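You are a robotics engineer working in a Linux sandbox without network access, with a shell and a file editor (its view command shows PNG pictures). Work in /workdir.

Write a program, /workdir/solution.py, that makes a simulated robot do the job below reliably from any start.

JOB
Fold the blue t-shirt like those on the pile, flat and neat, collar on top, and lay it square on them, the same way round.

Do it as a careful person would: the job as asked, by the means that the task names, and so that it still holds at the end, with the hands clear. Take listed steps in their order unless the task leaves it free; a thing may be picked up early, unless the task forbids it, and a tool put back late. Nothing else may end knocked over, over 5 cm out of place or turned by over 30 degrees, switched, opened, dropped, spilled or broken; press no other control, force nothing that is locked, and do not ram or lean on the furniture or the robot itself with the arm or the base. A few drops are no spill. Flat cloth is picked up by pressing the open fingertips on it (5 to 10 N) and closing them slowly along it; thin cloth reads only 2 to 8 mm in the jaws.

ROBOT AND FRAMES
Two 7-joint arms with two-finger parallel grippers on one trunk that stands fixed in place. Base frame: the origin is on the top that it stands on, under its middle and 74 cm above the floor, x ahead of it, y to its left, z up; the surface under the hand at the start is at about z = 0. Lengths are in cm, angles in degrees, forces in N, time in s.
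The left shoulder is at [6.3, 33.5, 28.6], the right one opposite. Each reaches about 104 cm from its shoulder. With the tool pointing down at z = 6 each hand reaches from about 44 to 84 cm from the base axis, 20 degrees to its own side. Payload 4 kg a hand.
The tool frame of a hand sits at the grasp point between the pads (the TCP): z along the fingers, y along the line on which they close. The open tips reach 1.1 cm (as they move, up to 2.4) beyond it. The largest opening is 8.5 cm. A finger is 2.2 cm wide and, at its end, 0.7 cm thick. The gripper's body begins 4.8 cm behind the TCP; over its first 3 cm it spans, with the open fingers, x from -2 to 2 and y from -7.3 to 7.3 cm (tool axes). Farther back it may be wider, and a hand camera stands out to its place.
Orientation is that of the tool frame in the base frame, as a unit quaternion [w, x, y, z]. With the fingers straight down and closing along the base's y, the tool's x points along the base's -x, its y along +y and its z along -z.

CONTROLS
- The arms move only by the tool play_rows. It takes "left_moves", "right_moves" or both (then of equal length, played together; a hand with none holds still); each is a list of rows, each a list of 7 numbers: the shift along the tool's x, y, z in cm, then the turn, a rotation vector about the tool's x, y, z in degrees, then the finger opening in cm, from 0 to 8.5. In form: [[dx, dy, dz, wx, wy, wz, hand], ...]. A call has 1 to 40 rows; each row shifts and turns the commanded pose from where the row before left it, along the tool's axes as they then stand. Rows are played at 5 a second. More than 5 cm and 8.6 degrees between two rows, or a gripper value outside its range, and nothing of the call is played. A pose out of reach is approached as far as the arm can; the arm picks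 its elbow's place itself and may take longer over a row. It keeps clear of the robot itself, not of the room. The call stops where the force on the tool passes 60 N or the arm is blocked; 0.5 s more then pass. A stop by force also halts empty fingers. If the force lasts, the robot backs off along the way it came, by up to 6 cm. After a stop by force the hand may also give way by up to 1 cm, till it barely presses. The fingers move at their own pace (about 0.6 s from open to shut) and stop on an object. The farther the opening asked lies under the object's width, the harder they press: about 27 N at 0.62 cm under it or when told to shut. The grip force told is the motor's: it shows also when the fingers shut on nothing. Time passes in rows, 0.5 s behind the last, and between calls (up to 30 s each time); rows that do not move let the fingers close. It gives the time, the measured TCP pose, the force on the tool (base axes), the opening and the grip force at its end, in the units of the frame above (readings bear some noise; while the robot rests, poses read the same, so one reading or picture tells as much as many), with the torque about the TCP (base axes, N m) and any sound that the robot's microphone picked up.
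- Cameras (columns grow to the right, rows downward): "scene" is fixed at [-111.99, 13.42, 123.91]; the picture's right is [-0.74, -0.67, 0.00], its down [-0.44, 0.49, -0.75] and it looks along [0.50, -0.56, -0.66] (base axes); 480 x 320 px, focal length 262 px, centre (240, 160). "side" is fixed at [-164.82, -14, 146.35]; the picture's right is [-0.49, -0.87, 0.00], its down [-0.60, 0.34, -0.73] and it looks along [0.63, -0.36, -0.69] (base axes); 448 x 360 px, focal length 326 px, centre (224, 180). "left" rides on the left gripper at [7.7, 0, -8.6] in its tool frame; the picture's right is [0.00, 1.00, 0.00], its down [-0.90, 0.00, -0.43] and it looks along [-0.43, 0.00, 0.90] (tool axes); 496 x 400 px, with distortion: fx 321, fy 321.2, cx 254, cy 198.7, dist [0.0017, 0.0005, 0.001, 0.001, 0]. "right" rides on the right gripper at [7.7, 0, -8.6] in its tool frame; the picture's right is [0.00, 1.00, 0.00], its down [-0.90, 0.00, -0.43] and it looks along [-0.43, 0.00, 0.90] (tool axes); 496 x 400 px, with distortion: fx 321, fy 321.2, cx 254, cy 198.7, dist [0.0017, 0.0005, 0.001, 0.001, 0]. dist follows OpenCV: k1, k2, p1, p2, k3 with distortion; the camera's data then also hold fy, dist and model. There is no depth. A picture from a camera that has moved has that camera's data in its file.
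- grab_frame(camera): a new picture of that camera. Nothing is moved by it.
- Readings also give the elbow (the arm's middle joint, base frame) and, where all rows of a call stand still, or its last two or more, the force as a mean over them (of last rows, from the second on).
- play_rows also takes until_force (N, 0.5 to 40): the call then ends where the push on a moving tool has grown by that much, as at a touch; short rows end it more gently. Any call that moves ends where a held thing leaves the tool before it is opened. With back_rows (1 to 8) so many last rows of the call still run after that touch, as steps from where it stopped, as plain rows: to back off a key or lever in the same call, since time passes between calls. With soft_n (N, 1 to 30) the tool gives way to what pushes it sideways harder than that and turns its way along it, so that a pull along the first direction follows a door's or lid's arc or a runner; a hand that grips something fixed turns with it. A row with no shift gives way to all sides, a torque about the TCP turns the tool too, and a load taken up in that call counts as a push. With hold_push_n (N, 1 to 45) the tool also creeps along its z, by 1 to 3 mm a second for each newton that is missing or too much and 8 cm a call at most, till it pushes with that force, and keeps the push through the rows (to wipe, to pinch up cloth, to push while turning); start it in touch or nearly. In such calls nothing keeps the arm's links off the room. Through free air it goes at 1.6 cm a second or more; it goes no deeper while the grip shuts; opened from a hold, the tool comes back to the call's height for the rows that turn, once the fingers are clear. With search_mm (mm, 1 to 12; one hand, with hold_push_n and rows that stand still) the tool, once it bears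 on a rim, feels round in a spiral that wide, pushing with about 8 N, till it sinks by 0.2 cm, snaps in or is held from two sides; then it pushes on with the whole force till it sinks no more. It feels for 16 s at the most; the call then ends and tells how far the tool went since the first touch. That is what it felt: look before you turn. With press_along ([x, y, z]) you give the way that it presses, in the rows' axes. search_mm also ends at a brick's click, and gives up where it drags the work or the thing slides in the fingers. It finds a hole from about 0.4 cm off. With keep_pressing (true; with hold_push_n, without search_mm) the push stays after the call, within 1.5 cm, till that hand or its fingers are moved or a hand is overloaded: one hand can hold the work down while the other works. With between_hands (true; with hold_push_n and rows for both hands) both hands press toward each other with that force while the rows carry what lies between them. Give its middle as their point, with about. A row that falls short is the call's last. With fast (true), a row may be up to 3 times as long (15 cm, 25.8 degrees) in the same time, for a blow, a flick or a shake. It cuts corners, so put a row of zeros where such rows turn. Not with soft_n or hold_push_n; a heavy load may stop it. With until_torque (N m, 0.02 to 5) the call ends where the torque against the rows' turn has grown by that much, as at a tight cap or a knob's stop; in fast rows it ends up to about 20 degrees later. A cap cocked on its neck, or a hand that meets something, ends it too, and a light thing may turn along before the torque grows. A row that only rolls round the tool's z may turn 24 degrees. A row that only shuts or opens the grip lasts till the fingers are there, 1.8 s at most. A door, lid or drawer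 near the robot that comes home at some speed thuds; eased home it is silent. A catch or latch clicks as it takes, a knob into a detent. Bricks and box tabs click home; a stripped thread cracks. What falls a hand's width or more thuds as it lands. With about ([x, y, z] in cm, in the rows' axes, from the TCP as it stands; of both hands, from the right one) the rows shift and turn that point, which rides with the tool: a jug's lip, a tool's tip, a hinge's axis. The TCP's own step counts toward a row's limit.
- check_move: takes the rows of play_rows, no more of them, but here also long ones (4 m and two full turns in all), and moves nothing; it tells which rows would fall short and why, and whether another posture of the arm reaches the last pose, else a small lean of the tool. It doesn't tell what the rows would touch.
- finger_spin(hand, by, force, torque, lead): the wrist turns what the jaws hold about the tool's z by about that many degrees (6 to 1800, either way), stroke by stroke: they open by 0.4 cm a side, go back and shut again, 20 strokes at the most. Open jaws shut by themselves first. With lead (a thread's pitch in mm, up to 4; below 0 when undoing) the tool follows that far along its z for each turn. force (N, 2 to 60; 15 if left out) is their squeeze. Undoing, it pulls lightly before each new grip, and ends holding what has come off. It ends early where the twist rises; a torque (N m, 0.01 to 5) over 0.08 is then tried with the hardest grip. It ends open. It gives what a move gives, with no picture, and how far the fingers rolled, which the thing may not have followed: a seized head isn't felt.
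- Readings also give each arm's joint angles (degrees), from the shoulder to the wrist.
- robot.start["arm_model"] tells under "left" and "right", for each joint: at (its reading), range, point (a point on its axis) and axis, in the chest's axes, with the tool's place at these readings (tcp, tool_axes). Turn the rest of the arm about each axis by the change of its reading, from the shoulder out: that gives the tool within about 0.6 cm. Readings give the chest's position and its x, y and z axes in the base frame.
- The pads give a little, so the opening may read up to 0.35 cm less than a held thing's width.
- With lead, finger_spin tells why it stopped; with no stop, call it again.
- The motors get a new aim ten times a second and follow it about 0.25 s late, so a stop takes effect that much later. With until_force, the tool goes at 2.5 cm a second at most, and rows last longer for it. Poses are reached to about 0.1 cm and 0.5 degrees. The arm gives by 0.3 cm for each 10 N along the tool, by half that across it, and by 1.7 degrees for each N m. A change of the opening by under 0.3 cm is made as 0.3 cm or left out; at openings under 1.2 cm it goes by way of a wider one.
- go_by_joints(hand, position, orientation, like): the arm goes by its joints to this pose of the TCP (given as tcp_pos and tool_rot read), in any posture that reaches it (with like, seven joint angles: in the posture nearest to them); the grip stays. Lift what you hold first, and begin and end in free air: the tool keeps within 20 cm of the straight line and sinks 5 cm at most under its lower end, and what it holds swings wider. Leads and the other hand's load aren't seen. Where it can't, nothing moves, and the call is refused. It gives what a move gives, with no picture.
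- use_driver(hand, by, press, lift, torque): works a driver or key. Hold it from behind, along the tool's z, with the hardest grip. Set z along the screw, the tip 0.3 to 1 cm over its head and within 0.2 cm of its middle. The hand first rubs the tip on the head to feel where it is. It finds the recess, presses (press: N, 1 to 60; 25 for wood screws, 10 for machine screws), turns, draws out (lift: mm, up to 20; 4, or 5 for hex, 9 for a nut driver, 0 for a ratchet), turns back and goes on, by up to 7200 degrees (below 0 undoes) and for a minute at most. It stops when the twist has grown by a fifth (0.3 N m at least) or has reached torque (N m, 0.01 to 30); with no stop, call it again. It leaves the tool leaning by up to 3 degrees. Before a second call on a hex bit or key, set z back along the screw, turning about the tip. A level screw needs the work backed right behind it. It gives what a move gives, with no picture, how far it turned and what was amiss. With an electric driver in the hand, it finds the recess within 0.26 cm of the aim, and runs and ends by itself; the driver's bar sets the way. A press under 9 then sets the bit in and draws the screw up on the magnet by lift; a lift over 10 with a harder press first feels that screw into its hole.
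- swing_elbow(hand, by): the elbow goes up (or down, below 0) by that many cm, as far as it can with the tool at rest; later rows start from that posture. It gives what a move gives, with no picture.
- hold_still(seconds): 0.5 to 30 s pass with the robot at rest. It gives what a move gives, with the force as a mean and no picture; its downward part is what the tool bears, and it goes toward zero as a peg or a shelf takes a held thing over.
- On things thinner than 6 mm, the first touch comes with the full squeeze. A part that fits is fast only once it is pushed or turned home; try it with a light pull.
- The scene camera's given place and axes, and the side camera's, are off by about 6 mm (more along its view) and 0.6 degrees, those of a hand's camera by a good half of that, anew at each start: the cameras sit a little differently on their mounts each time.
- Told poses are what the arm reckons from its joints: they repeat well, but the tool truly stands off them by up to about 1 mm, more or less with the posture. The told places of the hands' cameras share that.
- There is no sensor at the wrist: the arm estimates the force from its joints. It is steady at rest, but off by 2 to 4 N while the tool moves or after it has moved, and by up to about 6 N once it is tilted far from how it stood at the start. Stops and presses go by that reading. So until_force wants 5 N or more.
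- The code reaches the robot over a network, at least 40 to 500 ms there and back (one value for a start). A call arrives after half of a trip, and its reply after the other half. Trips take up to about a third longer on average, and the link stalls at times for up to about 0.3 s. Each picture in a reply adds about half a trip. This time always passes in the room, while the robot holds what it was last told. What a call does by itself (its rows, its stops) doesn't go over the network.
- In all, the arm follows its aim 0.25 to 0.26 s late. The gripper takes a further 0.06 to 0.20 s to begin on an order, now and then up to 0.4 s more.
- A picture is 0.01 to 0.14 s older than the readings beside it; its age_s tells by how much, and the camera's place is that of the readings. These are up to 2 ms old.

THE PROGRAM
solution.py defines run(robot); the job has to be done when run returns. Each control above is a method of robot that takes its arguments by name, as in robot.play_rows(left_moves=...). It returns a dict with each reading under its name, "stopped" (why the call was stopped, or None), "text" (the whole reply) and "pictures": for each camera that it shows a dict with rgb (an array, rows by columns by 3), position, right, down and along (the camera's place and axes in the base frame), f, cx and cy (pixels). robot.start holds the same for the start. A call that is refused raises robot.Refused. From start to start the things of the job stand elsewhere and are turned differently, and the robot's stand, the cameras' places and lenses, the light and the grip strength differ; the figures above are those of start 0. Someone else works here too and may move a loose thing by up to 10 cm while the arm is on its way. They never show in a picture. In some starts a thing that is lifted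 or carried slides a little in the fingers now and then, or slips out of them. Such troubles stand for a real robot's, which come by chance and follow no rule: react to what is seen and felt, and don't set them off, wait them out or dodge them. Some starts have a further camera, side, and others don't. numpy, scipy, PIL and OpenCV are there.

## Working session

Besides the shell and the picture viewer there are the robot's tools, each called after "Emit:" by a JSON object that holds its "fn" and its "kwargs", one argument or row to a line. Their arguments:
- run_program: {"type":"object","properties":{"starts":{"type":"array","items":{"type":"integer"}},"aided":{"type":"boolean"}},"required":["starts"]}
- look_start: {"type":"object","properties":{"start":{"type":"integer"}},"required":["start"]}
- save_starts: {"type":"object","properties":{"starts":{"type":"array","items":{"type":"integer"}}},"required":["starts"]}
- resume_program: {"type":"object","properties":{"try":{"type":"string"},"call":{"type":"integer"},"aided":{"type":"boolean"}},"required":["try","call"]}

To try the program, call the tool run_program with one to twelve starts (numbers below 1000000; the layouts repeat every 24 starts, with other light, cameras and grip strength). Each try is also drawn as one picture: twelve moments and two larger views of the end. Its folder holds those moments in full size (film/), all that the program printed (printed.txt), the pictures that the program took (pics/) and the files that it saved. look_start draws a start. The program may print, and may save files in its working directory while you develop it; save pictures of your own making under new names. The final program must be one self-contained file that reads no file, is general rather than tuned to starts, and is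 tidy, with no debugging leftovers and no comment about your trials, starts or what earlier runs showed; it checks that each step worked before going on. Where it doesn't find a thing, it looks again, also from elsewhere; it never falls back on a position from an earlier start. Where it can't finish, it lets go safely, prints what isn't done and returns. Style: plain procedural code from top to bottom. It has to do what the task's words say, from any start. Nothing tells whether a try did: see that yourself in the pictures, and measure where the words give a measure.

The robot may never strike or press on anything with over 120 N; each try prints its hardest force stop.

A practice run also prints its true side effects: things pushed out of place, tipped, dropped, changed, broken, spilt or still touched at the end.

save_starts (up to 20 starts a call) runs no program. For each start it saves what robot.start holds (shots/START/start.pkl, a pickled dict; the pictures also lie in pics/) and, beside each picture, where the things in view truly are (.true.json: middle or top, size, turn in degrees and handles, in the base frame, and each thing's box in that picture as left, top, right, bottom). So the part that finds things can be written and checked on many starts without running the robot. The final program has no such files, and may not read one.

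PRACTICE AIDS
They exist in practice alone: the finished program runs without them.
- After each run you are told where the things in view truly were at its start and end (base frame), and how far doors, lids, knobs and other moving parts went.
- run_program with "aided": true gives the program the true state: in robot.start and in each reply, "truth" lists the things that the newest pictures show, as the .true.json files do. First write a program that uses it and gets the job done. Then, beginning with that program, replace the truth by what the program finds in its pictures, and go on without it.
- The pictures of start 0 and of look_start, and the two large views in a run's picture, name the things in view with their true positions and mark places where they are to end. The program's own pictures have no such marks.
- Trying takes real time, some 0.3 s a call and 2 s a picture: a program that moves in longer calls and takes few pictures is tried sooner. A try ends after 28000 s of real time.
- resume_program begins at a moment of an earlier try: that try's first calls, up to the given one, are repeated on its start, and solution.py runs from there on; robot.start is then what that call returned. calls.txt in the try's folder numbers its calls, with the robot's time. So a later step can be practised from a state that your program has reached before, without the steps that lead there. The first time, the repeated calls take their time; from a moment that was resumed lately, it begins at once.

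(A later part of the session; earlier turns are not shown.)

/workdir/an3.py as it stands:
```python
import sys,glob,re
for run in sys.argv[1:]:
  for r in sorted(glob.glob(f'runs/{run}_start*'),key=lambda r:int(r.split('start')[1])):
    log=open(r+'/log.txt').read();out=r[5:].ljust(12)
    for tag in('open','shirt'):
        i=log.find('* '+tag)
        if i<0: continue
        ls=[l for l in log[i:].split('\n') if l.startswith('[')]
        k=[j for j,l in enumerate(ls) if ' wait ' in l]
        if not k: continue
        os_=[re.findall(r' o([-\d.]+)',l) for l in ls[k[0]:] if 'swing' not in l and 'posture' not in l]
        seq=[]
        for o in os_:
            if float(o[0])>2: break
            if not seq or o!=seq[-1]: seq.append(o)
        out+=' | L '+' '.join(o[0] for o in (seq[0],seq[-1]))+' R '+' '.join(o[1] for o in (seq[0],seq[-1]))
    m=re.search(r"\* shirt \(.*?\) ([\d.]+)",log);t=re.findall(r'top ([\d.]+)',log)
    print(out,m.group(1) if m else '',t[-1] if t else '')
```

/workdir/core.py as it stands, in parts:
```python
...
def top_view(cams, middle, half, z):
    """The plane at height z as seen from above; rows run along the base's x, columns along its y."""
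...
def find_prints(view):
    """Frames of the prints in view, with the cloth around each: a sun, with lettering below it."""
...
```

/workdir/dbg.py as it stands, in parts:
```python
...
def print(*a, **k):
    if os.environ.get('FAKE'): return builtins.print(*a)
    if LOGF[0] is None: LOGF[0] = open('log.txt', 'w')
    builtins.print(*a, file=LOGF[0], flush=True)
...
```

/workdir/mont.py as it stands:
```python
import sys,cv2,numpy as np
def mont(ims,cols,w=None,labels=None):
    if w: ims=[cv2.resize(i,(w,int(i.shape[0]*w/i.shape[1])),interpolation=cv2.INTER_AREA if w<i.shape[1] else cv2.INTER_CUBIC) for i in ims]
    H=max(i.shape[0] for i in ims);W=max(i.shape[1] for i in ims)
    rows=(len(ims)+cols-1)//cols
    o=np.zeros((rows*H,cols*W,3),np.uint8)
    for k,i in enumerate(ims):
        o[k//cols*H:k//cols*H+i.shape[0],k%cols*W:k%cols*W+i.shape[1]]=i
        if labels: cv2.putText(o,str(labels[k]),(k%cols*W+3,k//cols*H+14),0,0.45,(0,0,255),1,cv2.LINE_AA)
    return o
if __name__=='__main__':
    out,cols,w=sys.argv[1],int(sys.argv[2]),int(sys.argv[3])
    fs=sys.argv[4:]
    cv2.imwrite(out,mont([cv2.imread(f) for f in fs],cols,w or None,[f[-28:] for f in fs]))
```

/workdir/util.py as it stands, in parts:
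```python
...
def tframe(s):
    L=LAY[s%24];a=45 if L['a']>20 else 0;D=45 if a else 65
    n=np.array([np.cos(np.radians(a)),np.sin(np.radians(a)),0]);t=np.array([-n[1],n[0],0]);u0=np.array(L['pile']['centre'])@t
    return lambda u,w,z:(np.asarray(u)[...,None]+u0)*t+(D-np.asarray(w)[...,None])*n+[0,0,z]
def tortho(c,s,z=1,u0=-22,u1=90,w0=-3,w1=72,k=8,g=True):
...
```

Emit:
{"fn": "run_program", "kwargs": {
  "starts": [55,79,103,127,73,74,75,76,77,78,81,83],
  "aided": true
}}

```text
start 55: the program ran to its end; ended at 55 s after 26 calls; force stops 0; side effects: none; picture: runs/042_start55/film.png
truly, at the start (base frame, cm): blue t-shirt middle [17.1, -7.5, 3.3], its own corners (two of the hem, then the upper outer ends) [[25.9, -27.4, 0.2], [-3.8, -5.5, 0.2], [18.0, 5.5, 0.1], [26.3, -3.5, 0.1]], the middle of its top edge [19.8, -4.9, 7.3], 24% lying open; folded blue t-shirt middle [38.0, -44.7, 2.9], turned -44.0 degrees; folded blue t-shirt middle [38.9, -43.2, 0.9], turned -47.0 degrees; yellow lead middle [60.8, -64.5, 0.2]; yellow plug middle [67.3, -54.3, 0.6], turned -45.0 degrees; blue lead middle [69.1, -72.8, 0.2]; yellow plug middle [71.0, -58.0, 0.6], turned -45.0 degrees; blue plug middle [75.6, -62.7, 0.5], turned -45.0 degrees
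truly, at the end (base frame, cm): blue t-shirt middle [19.0, -8.6, 3.2], its own corners (two of the hem, then the upper outer ends) [[30.3, -26.6, 0.2], [6.1, -12.8, 1.7], [17.8, 5.6, 0.3], [26.3, -3.5, 0.1]], the middle of its top edge [20.7, -5.2, 7.1], 21% lying open
EXC Trouble("the hem's corners were not found")

start 79: the program ran to its end; ended at 186 s after 76 calls; force stops 0; side effects: none; picture: runs/042_start79/film.png
truly, at the start (base frame, cm): blue t-shirt middle [17.1, -7.5, 3.3], its own corners (two of the hem, then the upper outer ends) [[25.9, -27.4, 0.2], [-3.8, -5.5, 0.2], [18.0, 5.5, 0.1], [26.3, -3.5, 0.1]], the middle of its top edge [19.8, -4.9, 7.3], 24% lying open; folded blue t-shirt middle [38.0, -44.7, 2.9], turned -44.0 degrees; folded blue t-shirt middle [38.9, -43.2, 0.9], turned -47.0 degrees; yellow plug middle [67.3, -54.3, 0.6], turned -45.0 degrees; yellow lead middle [60.8, -64.5, 0.2]; yellow plug middle [71.0, -58.0, 0.6], turned -45.0 degrees
truly, at the end (base frame, cm): blue t-shirt middle [36.9, -45.1, 4.9], its own corners (two of the hem, then the upper outer ends) [[42.6, -34.3, 5.2], [46.3, -39.5, 4.5], [37.4, -36.0, 4.0], [42.6, -42.7, 4.7]], the middle of its top edge [50.5, -31.2, 4.1], 30% lying open; folded blue t-shirt middle [38.0, -44.7, 2.9], turned -44.0 degrees; folded blue t-shirt middle [38.9, -43.2, 0.9], turned -47.0 degrees

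start 103: the program ran to its end; ended at 46 s after 26 calls; force stops 0; side effects: none; picture: runs/042_start103/film.png
truly, at the start (base frame, cm): blue t-shirt middle [17.1, -7.5, 3.3], its own corners (two of the hem, then the upper outer ends) [[25.9, -27.4, 0.2], [-3.8, -5.5, 0.2], [18.0, 5.5, 0.1], [26.3, -3.5, 0.1]], the middle of its top edge [19.8, -4.9, 7.3], 24% lying open; folded blue t-shirt middle [38.0, -44.7, 2.9], turned -44.0 degrees; folded blue t-shirt middle [38.9, -43.2, 0.9], turned -47.0 degrees; yellow lead middle [60.8, -64.5, 0.2]; yellow plug middle [67.3, -54.3, 0.6], turned -45.0 degrees; yellow plug middle [71.0, -58.0, 0.6], turned -45.0 degrees; blue lead middle [69.1, -72.8, 0.2]
truly, at the end (base frame, cm): blue t-shirt middle [19.1, -8.7, 3.2], its own corners (two of the hem, then the upper outer ends) [[30.6, -26.5, 0.2], [6.4, -13.0, 0.5], [17.8, 5.6, 0.3], [26.3, -3.5, 0.1]], the middle of its top edge [20.7, -5.2, 7.1], 21% lying open
EXC Trouble("the hem's corners were not found")

start 127: the program ran to its end; ended at 191 s after 77 calls; force stops 0; side effects: none; picture: runs/042_start127/film.png
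truly, at the start (base frame, cm): blue t-shirt middle [17.1, -7.5, 3.3], its own corners (two of the hem, then the upper outer ends) [[25.9, -27.4, 0.2], [-3.8, -5.5, 0.2], [18.0, 5.5, 0.1], [26.3, -3.5, 0.1]], the middle of its top edge [19.8, -4.9, 7.3], 24% lying open; folded blue t-shirt middle [38.0, -44.7, 2.9], turned -44.0 degrees; folded blue t-shirt middle [38.9, -43.2, 0.9], turned -47.0 degrees; yellow lead middle [60.8, -64.5, 0.2]; yellow plug middle [67.3, -54.3, 0.6], turned -45.0 degrees; yellow plug middle [71.0, -58.0, 0.6], turned -45.0 degrees; blue lead middle [69.1, -72.9, 0.2]
truly, at the end (base frame, cm): blue t-shirt middle [36.9, -46.5, 5.0], its own corners (two of the hem, then the upper outer ends) [[43.1, -36.0, 4.8], [41.6, -41.9, 4.7], [37.4, -37.8, 4.0], [43.1, -44.2, 4.6]], the middle of its top edge [50.9, -31.8, 4.1], 31% lying open; folded blue t-shirt middle [38.0, -44.7, 2.9], turned -44.0 degrees

start 73: the program ran to its end; ended at 110 s after 45 calls; force stops 1, the hardest at 60 N; side effects: none; picture: runs/042_start73/film.png
truly, at the start (base frame, cm): blue t-shirt middle [29.4, -17.0, 3.3], its own corners (two of the hem, then the upper outer ends) [[14.9, -33.3, 0.2], [22.5, 2.8, 0.2], [41.6, -12.4, 0.1], [36.8, -23.8, 0.1]], the middle of its top edge [32.8, -18.4, 7.3], 25% lying open; folded blue t-shirt middle [19.8, -57.8, 2.9], turned -93.0 degrees; folded blue t-shirt middle [21.5, -57.9, 0.9], turned -96.0 degrees
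truly, at the end (base frame, cm): blue t-shirt middle [40.3, -2.3, 0.9], its own corners (two of the hem, then the upper outer ends) [[50.7, 20.3, 0.1], [49.4, -25.7, 1.4], [47.3, -26.9, 0.1], [49.0, 23.2, 1.9]], the middle of its top edge [57.6, -1.5, 0.2], 49% lying open; folded blue t-shirt middle [20.4, -57.9, 2.9], turned -93.0 degrees; folded blue t-shirt middle [21.6, -57.9, 0.9], turned -96.0 degrees; yellow lead middle [17.4, -88.6, 0.2]; yellow plug middle [29.2, -86.0, 0.6], turned -90.0 degrees
EXC Trouble('stopped in row 3 (right hand): the force on the tool passed its limit at 60 N (the readings are from after the stop); the commanded pose is now the measured one')

start 74: the program ran to its end; ended at 226 s after 89 calls; force stops 0; side effects: none; picture: runs/042_start74/film.png
truly, at the start (base frame, cm): blue t-shirt middle [38.8, -23.8, 3.3], its own corners (two of the hem, then the upper outer ends) [[45.1, -44.6, 0.2], [18.3, -19.2, 0.2], [41.3, -11.0, 0.1], [48.4, -21.0, 0.1]], the middle of its top edge [41.8, -21.6, 7.3], 25% lying open; folded blue t-shirt middle [55.9, -61.8, 2.9], turned -46.0 degrees; folded blue t-shirt middle [56.9, -60.5, 0.9], turned -49.0 degrees
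truly, at the end (base frame, cm): blue t-shirt middle [54.0, -63.7, 4.9], its own corners (two of the hem, then the upper outer ends) [[59.7, -52.0, 4.3], [63.3, -59.4, 4.4], [55.1, -57.5, 4.0], [59.0, -62.2, 5.2]], the middle of its top edge [65.1, -54.7, 4.1], 28% lying open; folded blue t-shirt middle [55.2, -62.3, 2.9], turned -47.0 degrees; folded blue t-shirt middle [56.3, -60.9, 0.9], turned -47.0 degrees

start 75: the program ran to its end; ended at 239 s after 101 calls; force stops 0; side effects: none; picture: runs/042_start75/film.png
truly, at the start (base frame, cm): blue t-shirt middle [30.5, -18.6, 3.3], its own corners (two of the hem, then the upper outer ends) [[19.4, -37.3, 0.2], [20.0, -0.4, 0.2], [41.6, -11.8, 0.1], [39.1, -23.8, 0.1]], the middle of its top edge [34.2, -19.3, 7.3], 25% lying open; folded blue t-shirt middle [16.7, -58.9, 2.9], turned -89.0 degrees; folded blue t-shirt middle [18.4, -58.4, 0.9], turned -91.0 degrees
truly, at the end (base frame, cm): blue t-shirt middle [15.2, -57.8, 5.0], its own corners (two of the hem, then the upper outer ends) [[27.2, -52.0, 4.2], [27.3, -59.0, 4.2], [21.6, -52.0, 4.0], [19.9, -61.5, 4.9]], the middle of its top edge [33.9, -57.7, 4.2], 29% lying open; folded blue t-shirt middle [15.9, -58.1, 2.9], turned -89.0 degrees; folded blue t-shirt middle [17.3, -58.3, 0.9], turned -90.0 degrees

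start 76: the program ran to its end; ended at 211 s after 87 calls; force stops 0; side effects: none; picture: runs/042_start76/film.png
truly, at the start (base frame, cm): blue t-shirt middle [40.6, -24.0, 3.3], its own corners (two of the hem, then the upper outer ends) [[46.4, -45.0, 0.2], [20.2, -19.0, 0.2], [43.3, -11.3, 0.1], [50.3, -21.4, 0.1]], the middle of its top edge [43.6, -21.8, 7.3], 25% lying open; folded blue t-shirt middle [57.7, -60.8, 2.9], turned -42.0 degrees; folded blue t-shirt middle [58.3, -59.2, 0.9], turned -45.0 degrees
truly, at the end (base frame, cm): blue t-shirt middle [56.7, -62.4, 5.0], its own corners (two of the hem, then the upper outer ends) [[58.6, -49.9, 4.5], [65.1, -56.3, 4.6], [57.3, -55.4, 4.0], [63.3, -59.7, 5.3]], the middle of its top edge [69.3, -48.6, 4.1], 30% lying open; folded blue t-shirt middle [57.3, -61.7, 2.9], turned -42.0 degrees; folded blue t-shirt middle [58.1, -59.8, 0.9], turned -43.0 degrees

start 77: the program ran to its end; ended at 213 s after 89 calls; force stops 0; side effects: none; picture: runs/042_start77/film.png
truly, at the start (base frame, cm): blue t-shirt middle [36.2, -25.6, 3.3], its own corners (two of the hem, then the upper outer ends) [[36.2, -47.4, 0.2], [17.9, -15.3, 0.2], [42.3, -14.1, 0.1], [46.3, -25.8, 0.1]], the middle of its top edge [39.7, -24.4, 7.3], 25% lying open; folded blue t-shirt middle [56.8, -60.3, 2.9], turned -48.0 degrees; folded blue t-shirt middle [58.0, -59.1, 0.9], turned -50.0 degrees
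truly, at the end (base frame, cm): blue t-shirt middle [55.8, -61.8, 4.9], its own corners (two of the hem, then the upper outer ends) [[60.8, -50.3, 4.7], [66.2, -55.6, 4.1], [57.2, -54.2, 4.0], [62.6, -62.5, 4.8]], the middle of its top edge [69.4, -48.2, 4.1], 30% lying open; folded blue t-shirt middle [56.2, -61.2, 2.9], turned -47.0 degrees; folded blue t-shirt middle [57.6, -59.6, 0.9], turned -48.0 degrees

start 78: the program ran to its end; ended at 225 s after 92 calls; force stops 0; side effects: none; picture: runs/042_start78/film.png
truly, at the start (base frame, cm): blue t-shirt middle [34.7, -17.3, 3.3], its own corners (two of the hem, then the upper outer ends) [[42.3, -37.7, 0.2], [13.9, -14.2, 0.2], [36.3, -4.4, 0.1], [44.1, -13.9, 0.1]], the middle of its top edge [37.5, -14.9, 7.3], 25% lying open; folded blue t-shirt middle [53.4, -58.2, 2.9], turned -44.0 degrees; folded blue t-shirt middle [54.3, -56.6, 0.9], turned -46.0 degrees
truly, at the end (base frame, cm): blue t-shirt middle [51.3, -60.6, 5.0], its own corners (two of the hem, then the upper outer ends) [[55.5, -47.3, 5.3], [55.6, -54.9, 4.6], [50.5, -54.7, 4.0], [57.5, -56.8, 5.8]], the middle of its top edge [64.9, -47.1, 4.1], 30% lying open
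EXC Trouble('the print of a shirt was not found where it should lie')

start 81: the program ran to its end; ended at 223 s after 91 calls; force stops 0; side effects: none; picture: runs/042_start81/film.png
truly, at the start (base frame, cm): blue t-shirt middle [36.0, -23.1, 3.3], its own corners (two of the hem, then the upper outer ends) [[41.5, -44.2, 0.2], [15.7, -17.7, 0.2], [39.0, -10.4, 0.1], [45.7, -20.7, 0.1]], the middle of its top edge [39.1, -21.0, 7.3], 25% lying open; folded blue t-shirt middle [57.9, -60.2, 2.9], turned -44.0 degrees; folded blue t-shirt middle [58.7, -58.6, 0.9], turned -46.0 degrees
truly, at the end (base frame, cm): blue t-shirt middle [54.2, -65.4, 4.8], its own corners (two of the hem, then the upper outer ends) [[53.8, -77.7, 5.0], [50.9, -66.3, 4.5], [55.1, -57.5, 4.0], [64.1, -59.0, 4.8]], the middle of its top edge [70.0, -48.8, 4.1], 33% lying open; folded blue t-shirt middle [57.3, -60.8, 2.9], turned -44.0 degrees; folded blue t-shirt middle [58.2, -59.2, 0.9], turned -44.0 degrees

start 83: the program ran to its end; ended at 230 s after 90 calls; force stops 0; side effects: none; picture: runs/042_start83/film.png
truly, at the start (base frame, cm): blue t-shirt middle [33.5, -23.7, 3.3], its own corners (two of the hem, then the upper outer ends) [[37.1, -45.1, 0.2], [13.7, -16.6, 0.2], [37.5, -11.3, 0.1], [43.4, -22.1, 0.1]], the middle of its top edge [36.7, -21.8, 7.3], 25% lying open; folded blue t-shirt middle [57.2, -54.5, 2.9], turned -43.0 degrees; folded blue t-shirt middle [57.9, -52.9, 0.9], turned -45.0 degrees; yellow lead middle [75.0, -78.6, 0.2]; yellow plug middle [81.4, -68.5, 0.6], turned -45.0 degrees
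truly, at the end (base frame, cm): blue t-shirt middle [55.6, -56.1, 5.0], its own corners (two of the hem, then the upper outer ends) [[60.4, -41.2, 4.1], [63.2, -49.1, 4.4], [56.9, -47.4, 4.0], [61.8, -55.2, 5.3]], the middle of its top edge [67.8, -41.3, 4.1], 30% lying open; folded blue t-shirt middle [56.4, -55.1, 2.9], turned -42.0 degrees; folded blue t-shirt middle [57.3, -53.7, 0.9], turned -44.0 degrees
```

```bash
cd /workdir && python3 an3.py 042; echo; grep -B14 -m1 "Traceback" runs/042_start73/log.txt | cut -c1-260;  grep -A12 -m1 "Traceback" runs/042_start73/log.txt | grep " in "; grep -A22 -m1 "Traceback" runs/042_start78/log.txt | grep " in "; I=0 python3 zm.py 042 5 8 79,127,74,75,76,77,78,81,83
```

```text
042_start55   
042_start73  | L 0.41 0.44 R 0.59 0.56  33.8
042_start74  | L 0.43 0.43 R 0.48 0.48 | L 0.65 0.55 R 0.65 0.6 36.24 8.1
042_start75  | L 0.35 0.35 R 0.38 0.38 | L 0.63 0.56 R 0.77 0.66 35.79 8.6
042_start76  | L 0.65 0.53 R 0.68 0.68 | L 0.76 0.65 R 0.68 0.65 36.28 7.8
042_start77  | L 0.35 0.35 R 0.35 0.35 | L 0.75 0.67 R 0.81 0.72 35.46 7.0
042_start78  | L 0.44 0.48 R 0.52 0.36 | L 0.72 0.44 R 0.76 0.72 35.95 7.3
042_start79  | L 0.31 0.31 R 0.39 0.39 | L 0.81 0.64 R 0.76 0.67 37.3 7.8
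042_start81  | L 0.48 0.45 R 0.39 0.39 | L 0.39 0.36 R 0.67 0.64 37.74 7.5
042_start83  | L 0.36 0.33 R 0.45 0.39 | L 0.63 0.51 R 0.72 0.69 36.27 7.6
042_start103  
042_start127 | L 0.36 0.32 R 0.47 0.29 | L 0.43 0.43 R 0.76 0.72 36.69 7.8

      J [48, 33, 1, 47, -1, 95, -1] dE0 c0 [27, 28, -35, 125, 32, 62, 5] dE9 c0
   wanted right [ 26.  28. -36. 125.  32.  63.   4.]
[751s t=99.7] play  l:[49.1, 20.0, 38.2] [3, -3, 135] F[0, 1, -1] o8.52 r:[-0.0, 52.8, 45.3] [20, 0, 180] F[0, 2, -1] o8.52
      J [48, 33, 1, 47, -1, 95, -1] dE0 c0 [-31, -18, 48, 92, -7, 96, 78] dE12 c0 rerr3 w51
   cam 8
   * pile ('F', [-1.2, 27.1], -3.4)
[753s t=101.1] play  l:[49.0, 20.1, 38.3] [4, -3, 135] F[-1, 0, 0] o8.52 r:[0.0, 52.8, 45.3] [20, 0, 180] F[1, 1, -1] o8.52
      J [48, 33, 1, 48, 0, 95, -2] dE0 c0 [-31, -18, 48, 92, -6, 96, 78] dE12 c0 lerr0 w43
[754s t=102.5] swing right  l:[49.0, 20.1, 38.3] [4, -3, 135] F[-1, 0, 0] o8.52 r:[-0.0, 52.8, 45.3] [20, 0, 180] F[-1, 2, -1] o8.52 right hand out of reach, approached as far as the arm can: row 1
      J [48, 33, 1, 48, 0, 95, -2] dE0 c0 [-42, -15, 43, 92, -10, 97, 83] dE9 c0
[758s t=105.8] play  l:[48.9, 20.1, 38.4] [4, -3, 135] F[-1, 0, 0] o8.52 r:[1.3, 65.9, 14.9] [-36, 3, 177] F[0, -2, 1] o8.52
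      J [48, 33, 1, 48, 0, 95, -2] dE0 c0 [-42, 20, 31, 137, 34, 45, 41] dE6 c2 rerr1 w48
[760s t=107.3] play stopped in row 3 (right hand): the force on the tool passed its limit at 60 N (the readings are from after the stop); the commanded pose is now the measured one l:[49.0, 20.1, 38.3] [4, -3, 135] F[-1, 0, 0] o8.52 r:[1.1, 65.8, 2.3] [-36, 3,
      J [48, 33, 1, 48, 0, 95, -2] dE0 c0 [-43, 48, 32, 141, 37, 15, 28] dE12 c14 rerr1 w35
Traceback (most recent call last):
  File "solution.py", line 1409, in run
  File "solution.py", line 1388, in fold_onto_pile
  File "solution.py", line 1281, in move_pile
  File "solution.py", line 1231, in push_pile
  File "solution.py", line 1409, in run
  File "solution.py", line 1396, in fold_onto_pile
  File "solution.py", line 1282, in move_pile
  File "solution.py", line 1266, in see_pile
  File "solution.py", line 1246, in see_print
```

View /workdir/v/a.png

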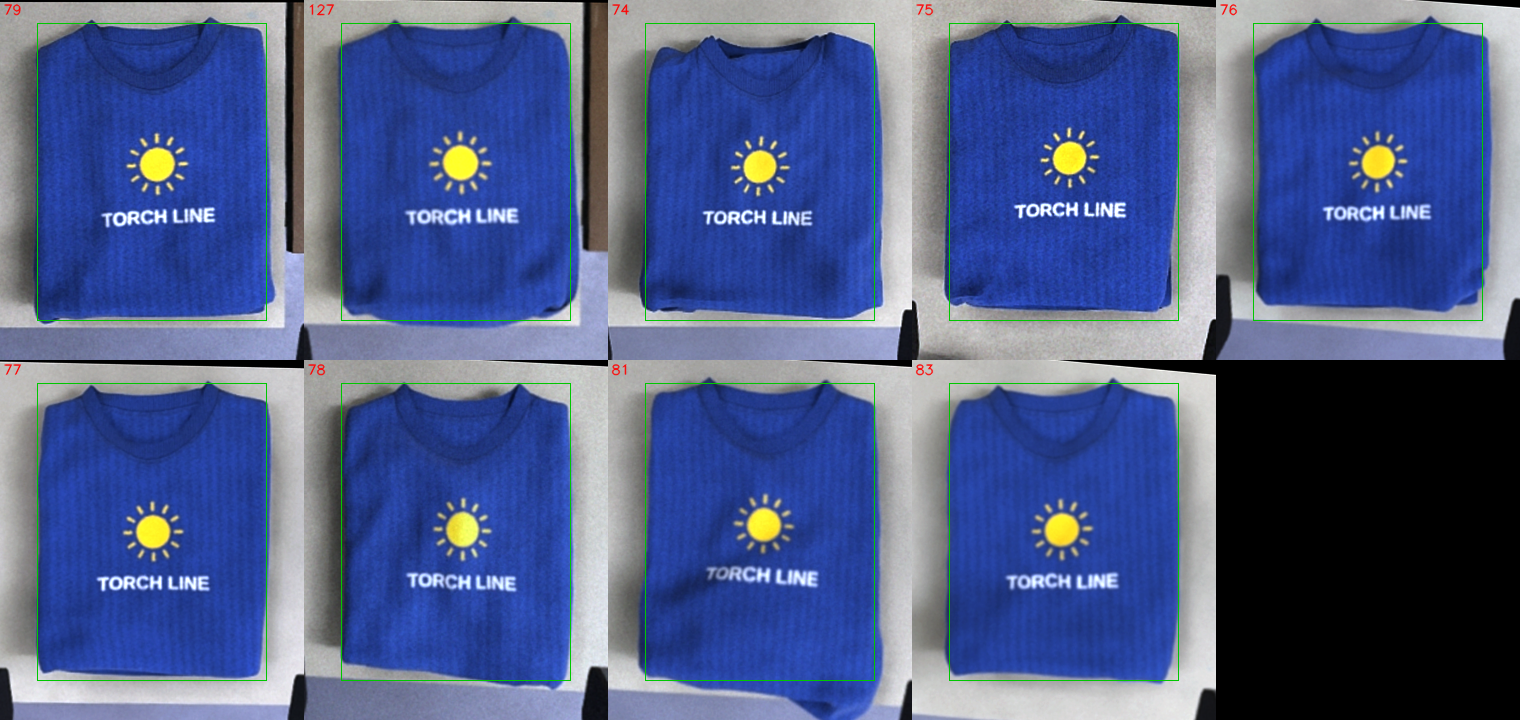

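```bash
cd /workdir && grep -m1 "force on the tool" runs/042_start73/log.txt | cut -c240-420; sed -n '/\* pile (/,$p' runs/039_start49/log.txt | head -9 | cut -c1-200; ls runs/042_start78 runs/042_start55| tr '\n' ' '; python3 - <<'E'
from util import *
import glob
ims=[]
for f in sorted(glob.glob('runs/042_start78/cam*.pkl'))[-7:-3]: ims.append(cv2.resize(pickle.load(open(f,'rb'))[0]['rgb'][...,::-1],(420,340)))
for s in (55,103,79,127):
    log=open(f'runs/042_start{s}/log.txt').read();print([l for l in log.split('\n') if '* corner' in l])
    c=pickle.load(open(f'runs/042_start{s}/cam05.pkl','rb'))[0];ims.append(tortho(c,7,0,8,68,22,70,7))
cv2.imwrite('v/a.png',mont(ims,4))
E
```

```text
1, 47.0, 6.3] [9, 3, 15] F[0, 1, 2] o0.0
   * pile ('F', [-0.3, 28.6], -3.1)
[806s t=113.9] swing right  l:[49.0, 20.1, 38.1] [3, -3, 134] F[-1, -1, -1] o8.51 r:[0.0, 52.7, 45.1] [20, 0, 180] F[1, 0, 1] o8.51 right hand out of reach, approached as far as the arm can: row 1
      J [47, 35, 0, 44, 0, 96, -1] dE1 c0 [-44, -13, 41, 92, -11, 96, 83] dE8 c0
[813s t=118.0] play  l:[49.0, 20.1, 38.1] [3, -3, 134] F[0, -1, -1] o8.51 r:[1.9, 67.3, 15.0] [-36, 2, 177] F[1, -2, -1] o8.51
      J [47, 35, 0, 44, 0, 96, -1] dE1 c0 [-42, 20, 33, 137, 34, 44, 43] dE6 c2 rerr1 w49
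[816s t=119.4] play  l:[49.0, 20.1, 38.1] [3, -3, 134] F[0, -2, 0] o8.51 r:[1.8, 67.2, 2.0] [-35, 2, 177] F[2, -2, 1] o8.51
      J [47, 35, 0, 44, 0, 96, -1] dE1 c0 [-43, 49, 34, 142, 39, 11, 28] dE13 c26 rerr1 w36
[826s t=123.2] play  l:[49.0, 20.1, 38.1] [3, -3, 134] F[0, -2, 0] o8.51 r:[0.9, 47.6, 2.4] [-37, 2, 177] F[-9, -1, 17] o8.57
      J [47, 35, 0, 44, 0, 96, -1] dE1 c0 [-31, 47, 13, 118, 18, 47, 24] dE4 c2 rerr0 w33
runs/042_start55: calls.txt cam01.pkl cam02.pkl cam03.pkl cam04.pkl cam05.pkl cam06.pkl cam07.pkl cam08.pkl film film.png log.txt pics printed.txt solution.py  runs/042_start78: calls.txt cam01.pkl cam02.pkl cam03.pkl cam04.pkl cam05.pkl cam06.pkl cam07.pkl cam08.pkl cam09.pkl cam10.pkl cam11.pkl cam12.pkl cam13.pkl cam14.pkl film film.png log.txt pics printed.txt solution.py ['   * corners [[[21.5, 46.3], 0.2], [[57.9, 51.8], 0.96]]', '   * corners [[[18.7, 43.0], 0.43]]', '   * corners [[[18.8, 43.1], 0.46]]', '   * corners [[[18.8, 42.8], 0.43]]', '   * corners [[[18.7, 43.0], 0.4]]']
['   * corners [[[20.8, 46.2], 0.0], [[57.0, 51.9], 0.97]]', '   * corners [[[18.0, 42.3], 0.34]]', '   * corners [[[17.9, 42.2], 0.4]]', '   * corners [[[18.0, 42.4], 0.37]]', '   * corners [[[18.1, 42.4], 0.38]]']
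['   * corners [[[20.8, 46.2], 0.38], [[57.5, 51.7], 0.83]]', '   * corners [[[18.6, 43.1], 0.5], [[44.9, 52.8], 1.21]]', '   * corner [-0.4, 0.4]', '   * corner [-1.0, 0.5]']
['   * corners [[[20.7, 45.8], 0.51], [[56.3, 51.3], 0.82]]', '   * corners [[[17.6, 41.6], 0.33], [[45.9, 48.5], 1.92]]', '   * corner [0.1, -0.1]', '   * corner [-1.1, -1.1]']
```

View /workdir/v/a.png

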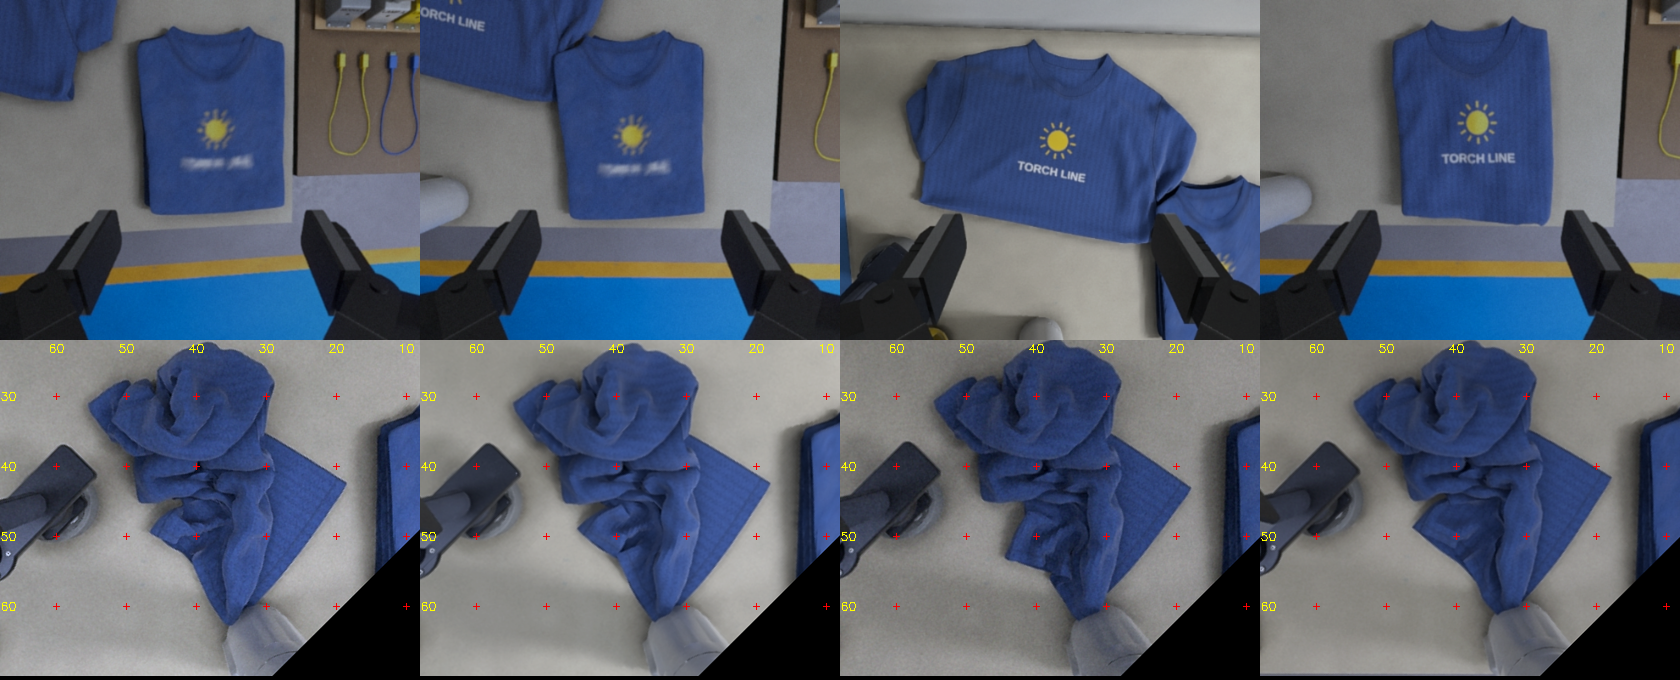

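```bash
cd /workdir && grep -m1 "passed its limit" runs/042_start73/log.txt | cut -c200-420; tail -8 runs/042_start73/log.txt | cut -c1-220; grep -n "cam 1[1-4]" -B3 runs/042_start78/log.txt | grep -v " J " | cut -c1-170;python3 - <<'E'
from util import *
import glob,solution as S
ims=[]
for f in sorted(glob.glob('runs/042_start78/cam*.pkl'))[-3:-1]:
    c,pose,wall=pickle.load(open(f,'rb'));ims.append(c['rgb'][...,::-1].copy());v=S.top_view([c],tframe(78)(0,50,0)[:2],45,5.4);m=v['rgb'][...,::-1].copy();m[v['blue']]=m[v['blue']]//2+[100,0,0];m[v['yellow']]=[0,0,255];ims.append(m);print(len(S.find_prints(v)))
for f in sorted(glob.glob('runs/042_start73/film/*.png'))[-2:]: ims.append(cv2.imread(f))
cv2.imwrite('v/a.png',mont([cv2.resize(i,(460,380)) for i in ims],3))
E
```

```text
3] [4, -3, 135] F[-1, 0, 0] o8.52 r:[1.1, 65.8, 2.3] [-36, 3, 176] F[2, -2, 2] o8.52
    ~~~~^^^^^^^^^^^^^^^^^^^^^^^^^^^^^^^^^^^^^^^^^^^^^^^^^^^^^^^^^^^^^^^
  File "solution.py", line 648, in play
    raise (Slipped if "left the tool" in reply["stopped"] else Trouble)(reply["stopped"])
<run_path>.Trouble: stopped in row 3 (right hand): the force on the tool passed its limit at 60 N (the readings are from after the stop); the commanded pose is now the measured one

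The job is not done: stopped in row 3 (right hand): the force on the tool passed its limit at 60 N (the readings are from after the stop); the commanded pose is now the measured one
[763s t=110.1] play  l:[49.2, 20.3, 47.1] [4, -4, 135] F[0, 2, 1] o2.99 r:[1.0, 64.0, 12.3] [-36, 2, 176] F[2, -2, 0] o3.04 left hand out of reach, approached as far as the arm can: row 9 (row 9: joint 6 at its end (1 is
      J [48, 40, 2, 18, -1, 117, -2] dE0 c48 [-41, 26, 28, 137, 32, 41, 36] dE6 c2 lerr9 w39 rerr0 w36
150-[1505s t=195.2] play  l:[63.7, 20.0, 38.4] [0, 0, 129] F[-1, 0, 0] o8.48 r:[12.3, 56.5, 45.2] [14, 14, 226] F[-1, 1, 1] o8.52
152:   cam 11
--
171-[1575s t=212.9] play  l:[50.5, 20.0, 38.2] [0, 0, 129] F[-2, 1, 1] o8.48 r:[5.7, 54.8, 44.9] [20, 9, 225] F[0, 1, 1] o8.52
173:   cam 12
--
176-[1579s t=216.5] play  l:[50.4, 20.0, 38.4] [0, 0, 129] F[-2, 1, 0] o8.48 r:[-0.3, 60.5, 39.3] [14, 14, 226] F[1, 0, 2] o8.52
178:   cam 13
--
181-[1582s t=220.2] play  l:[50.4, 20.0, 38.3] [0, 0, 129] F[-1, 0, -1] o8.48 r:[6.0, 49.0, 48.7] [19, 9, 226] F[1, 0, 0] o8.52
183:   cam 14
0
0
```

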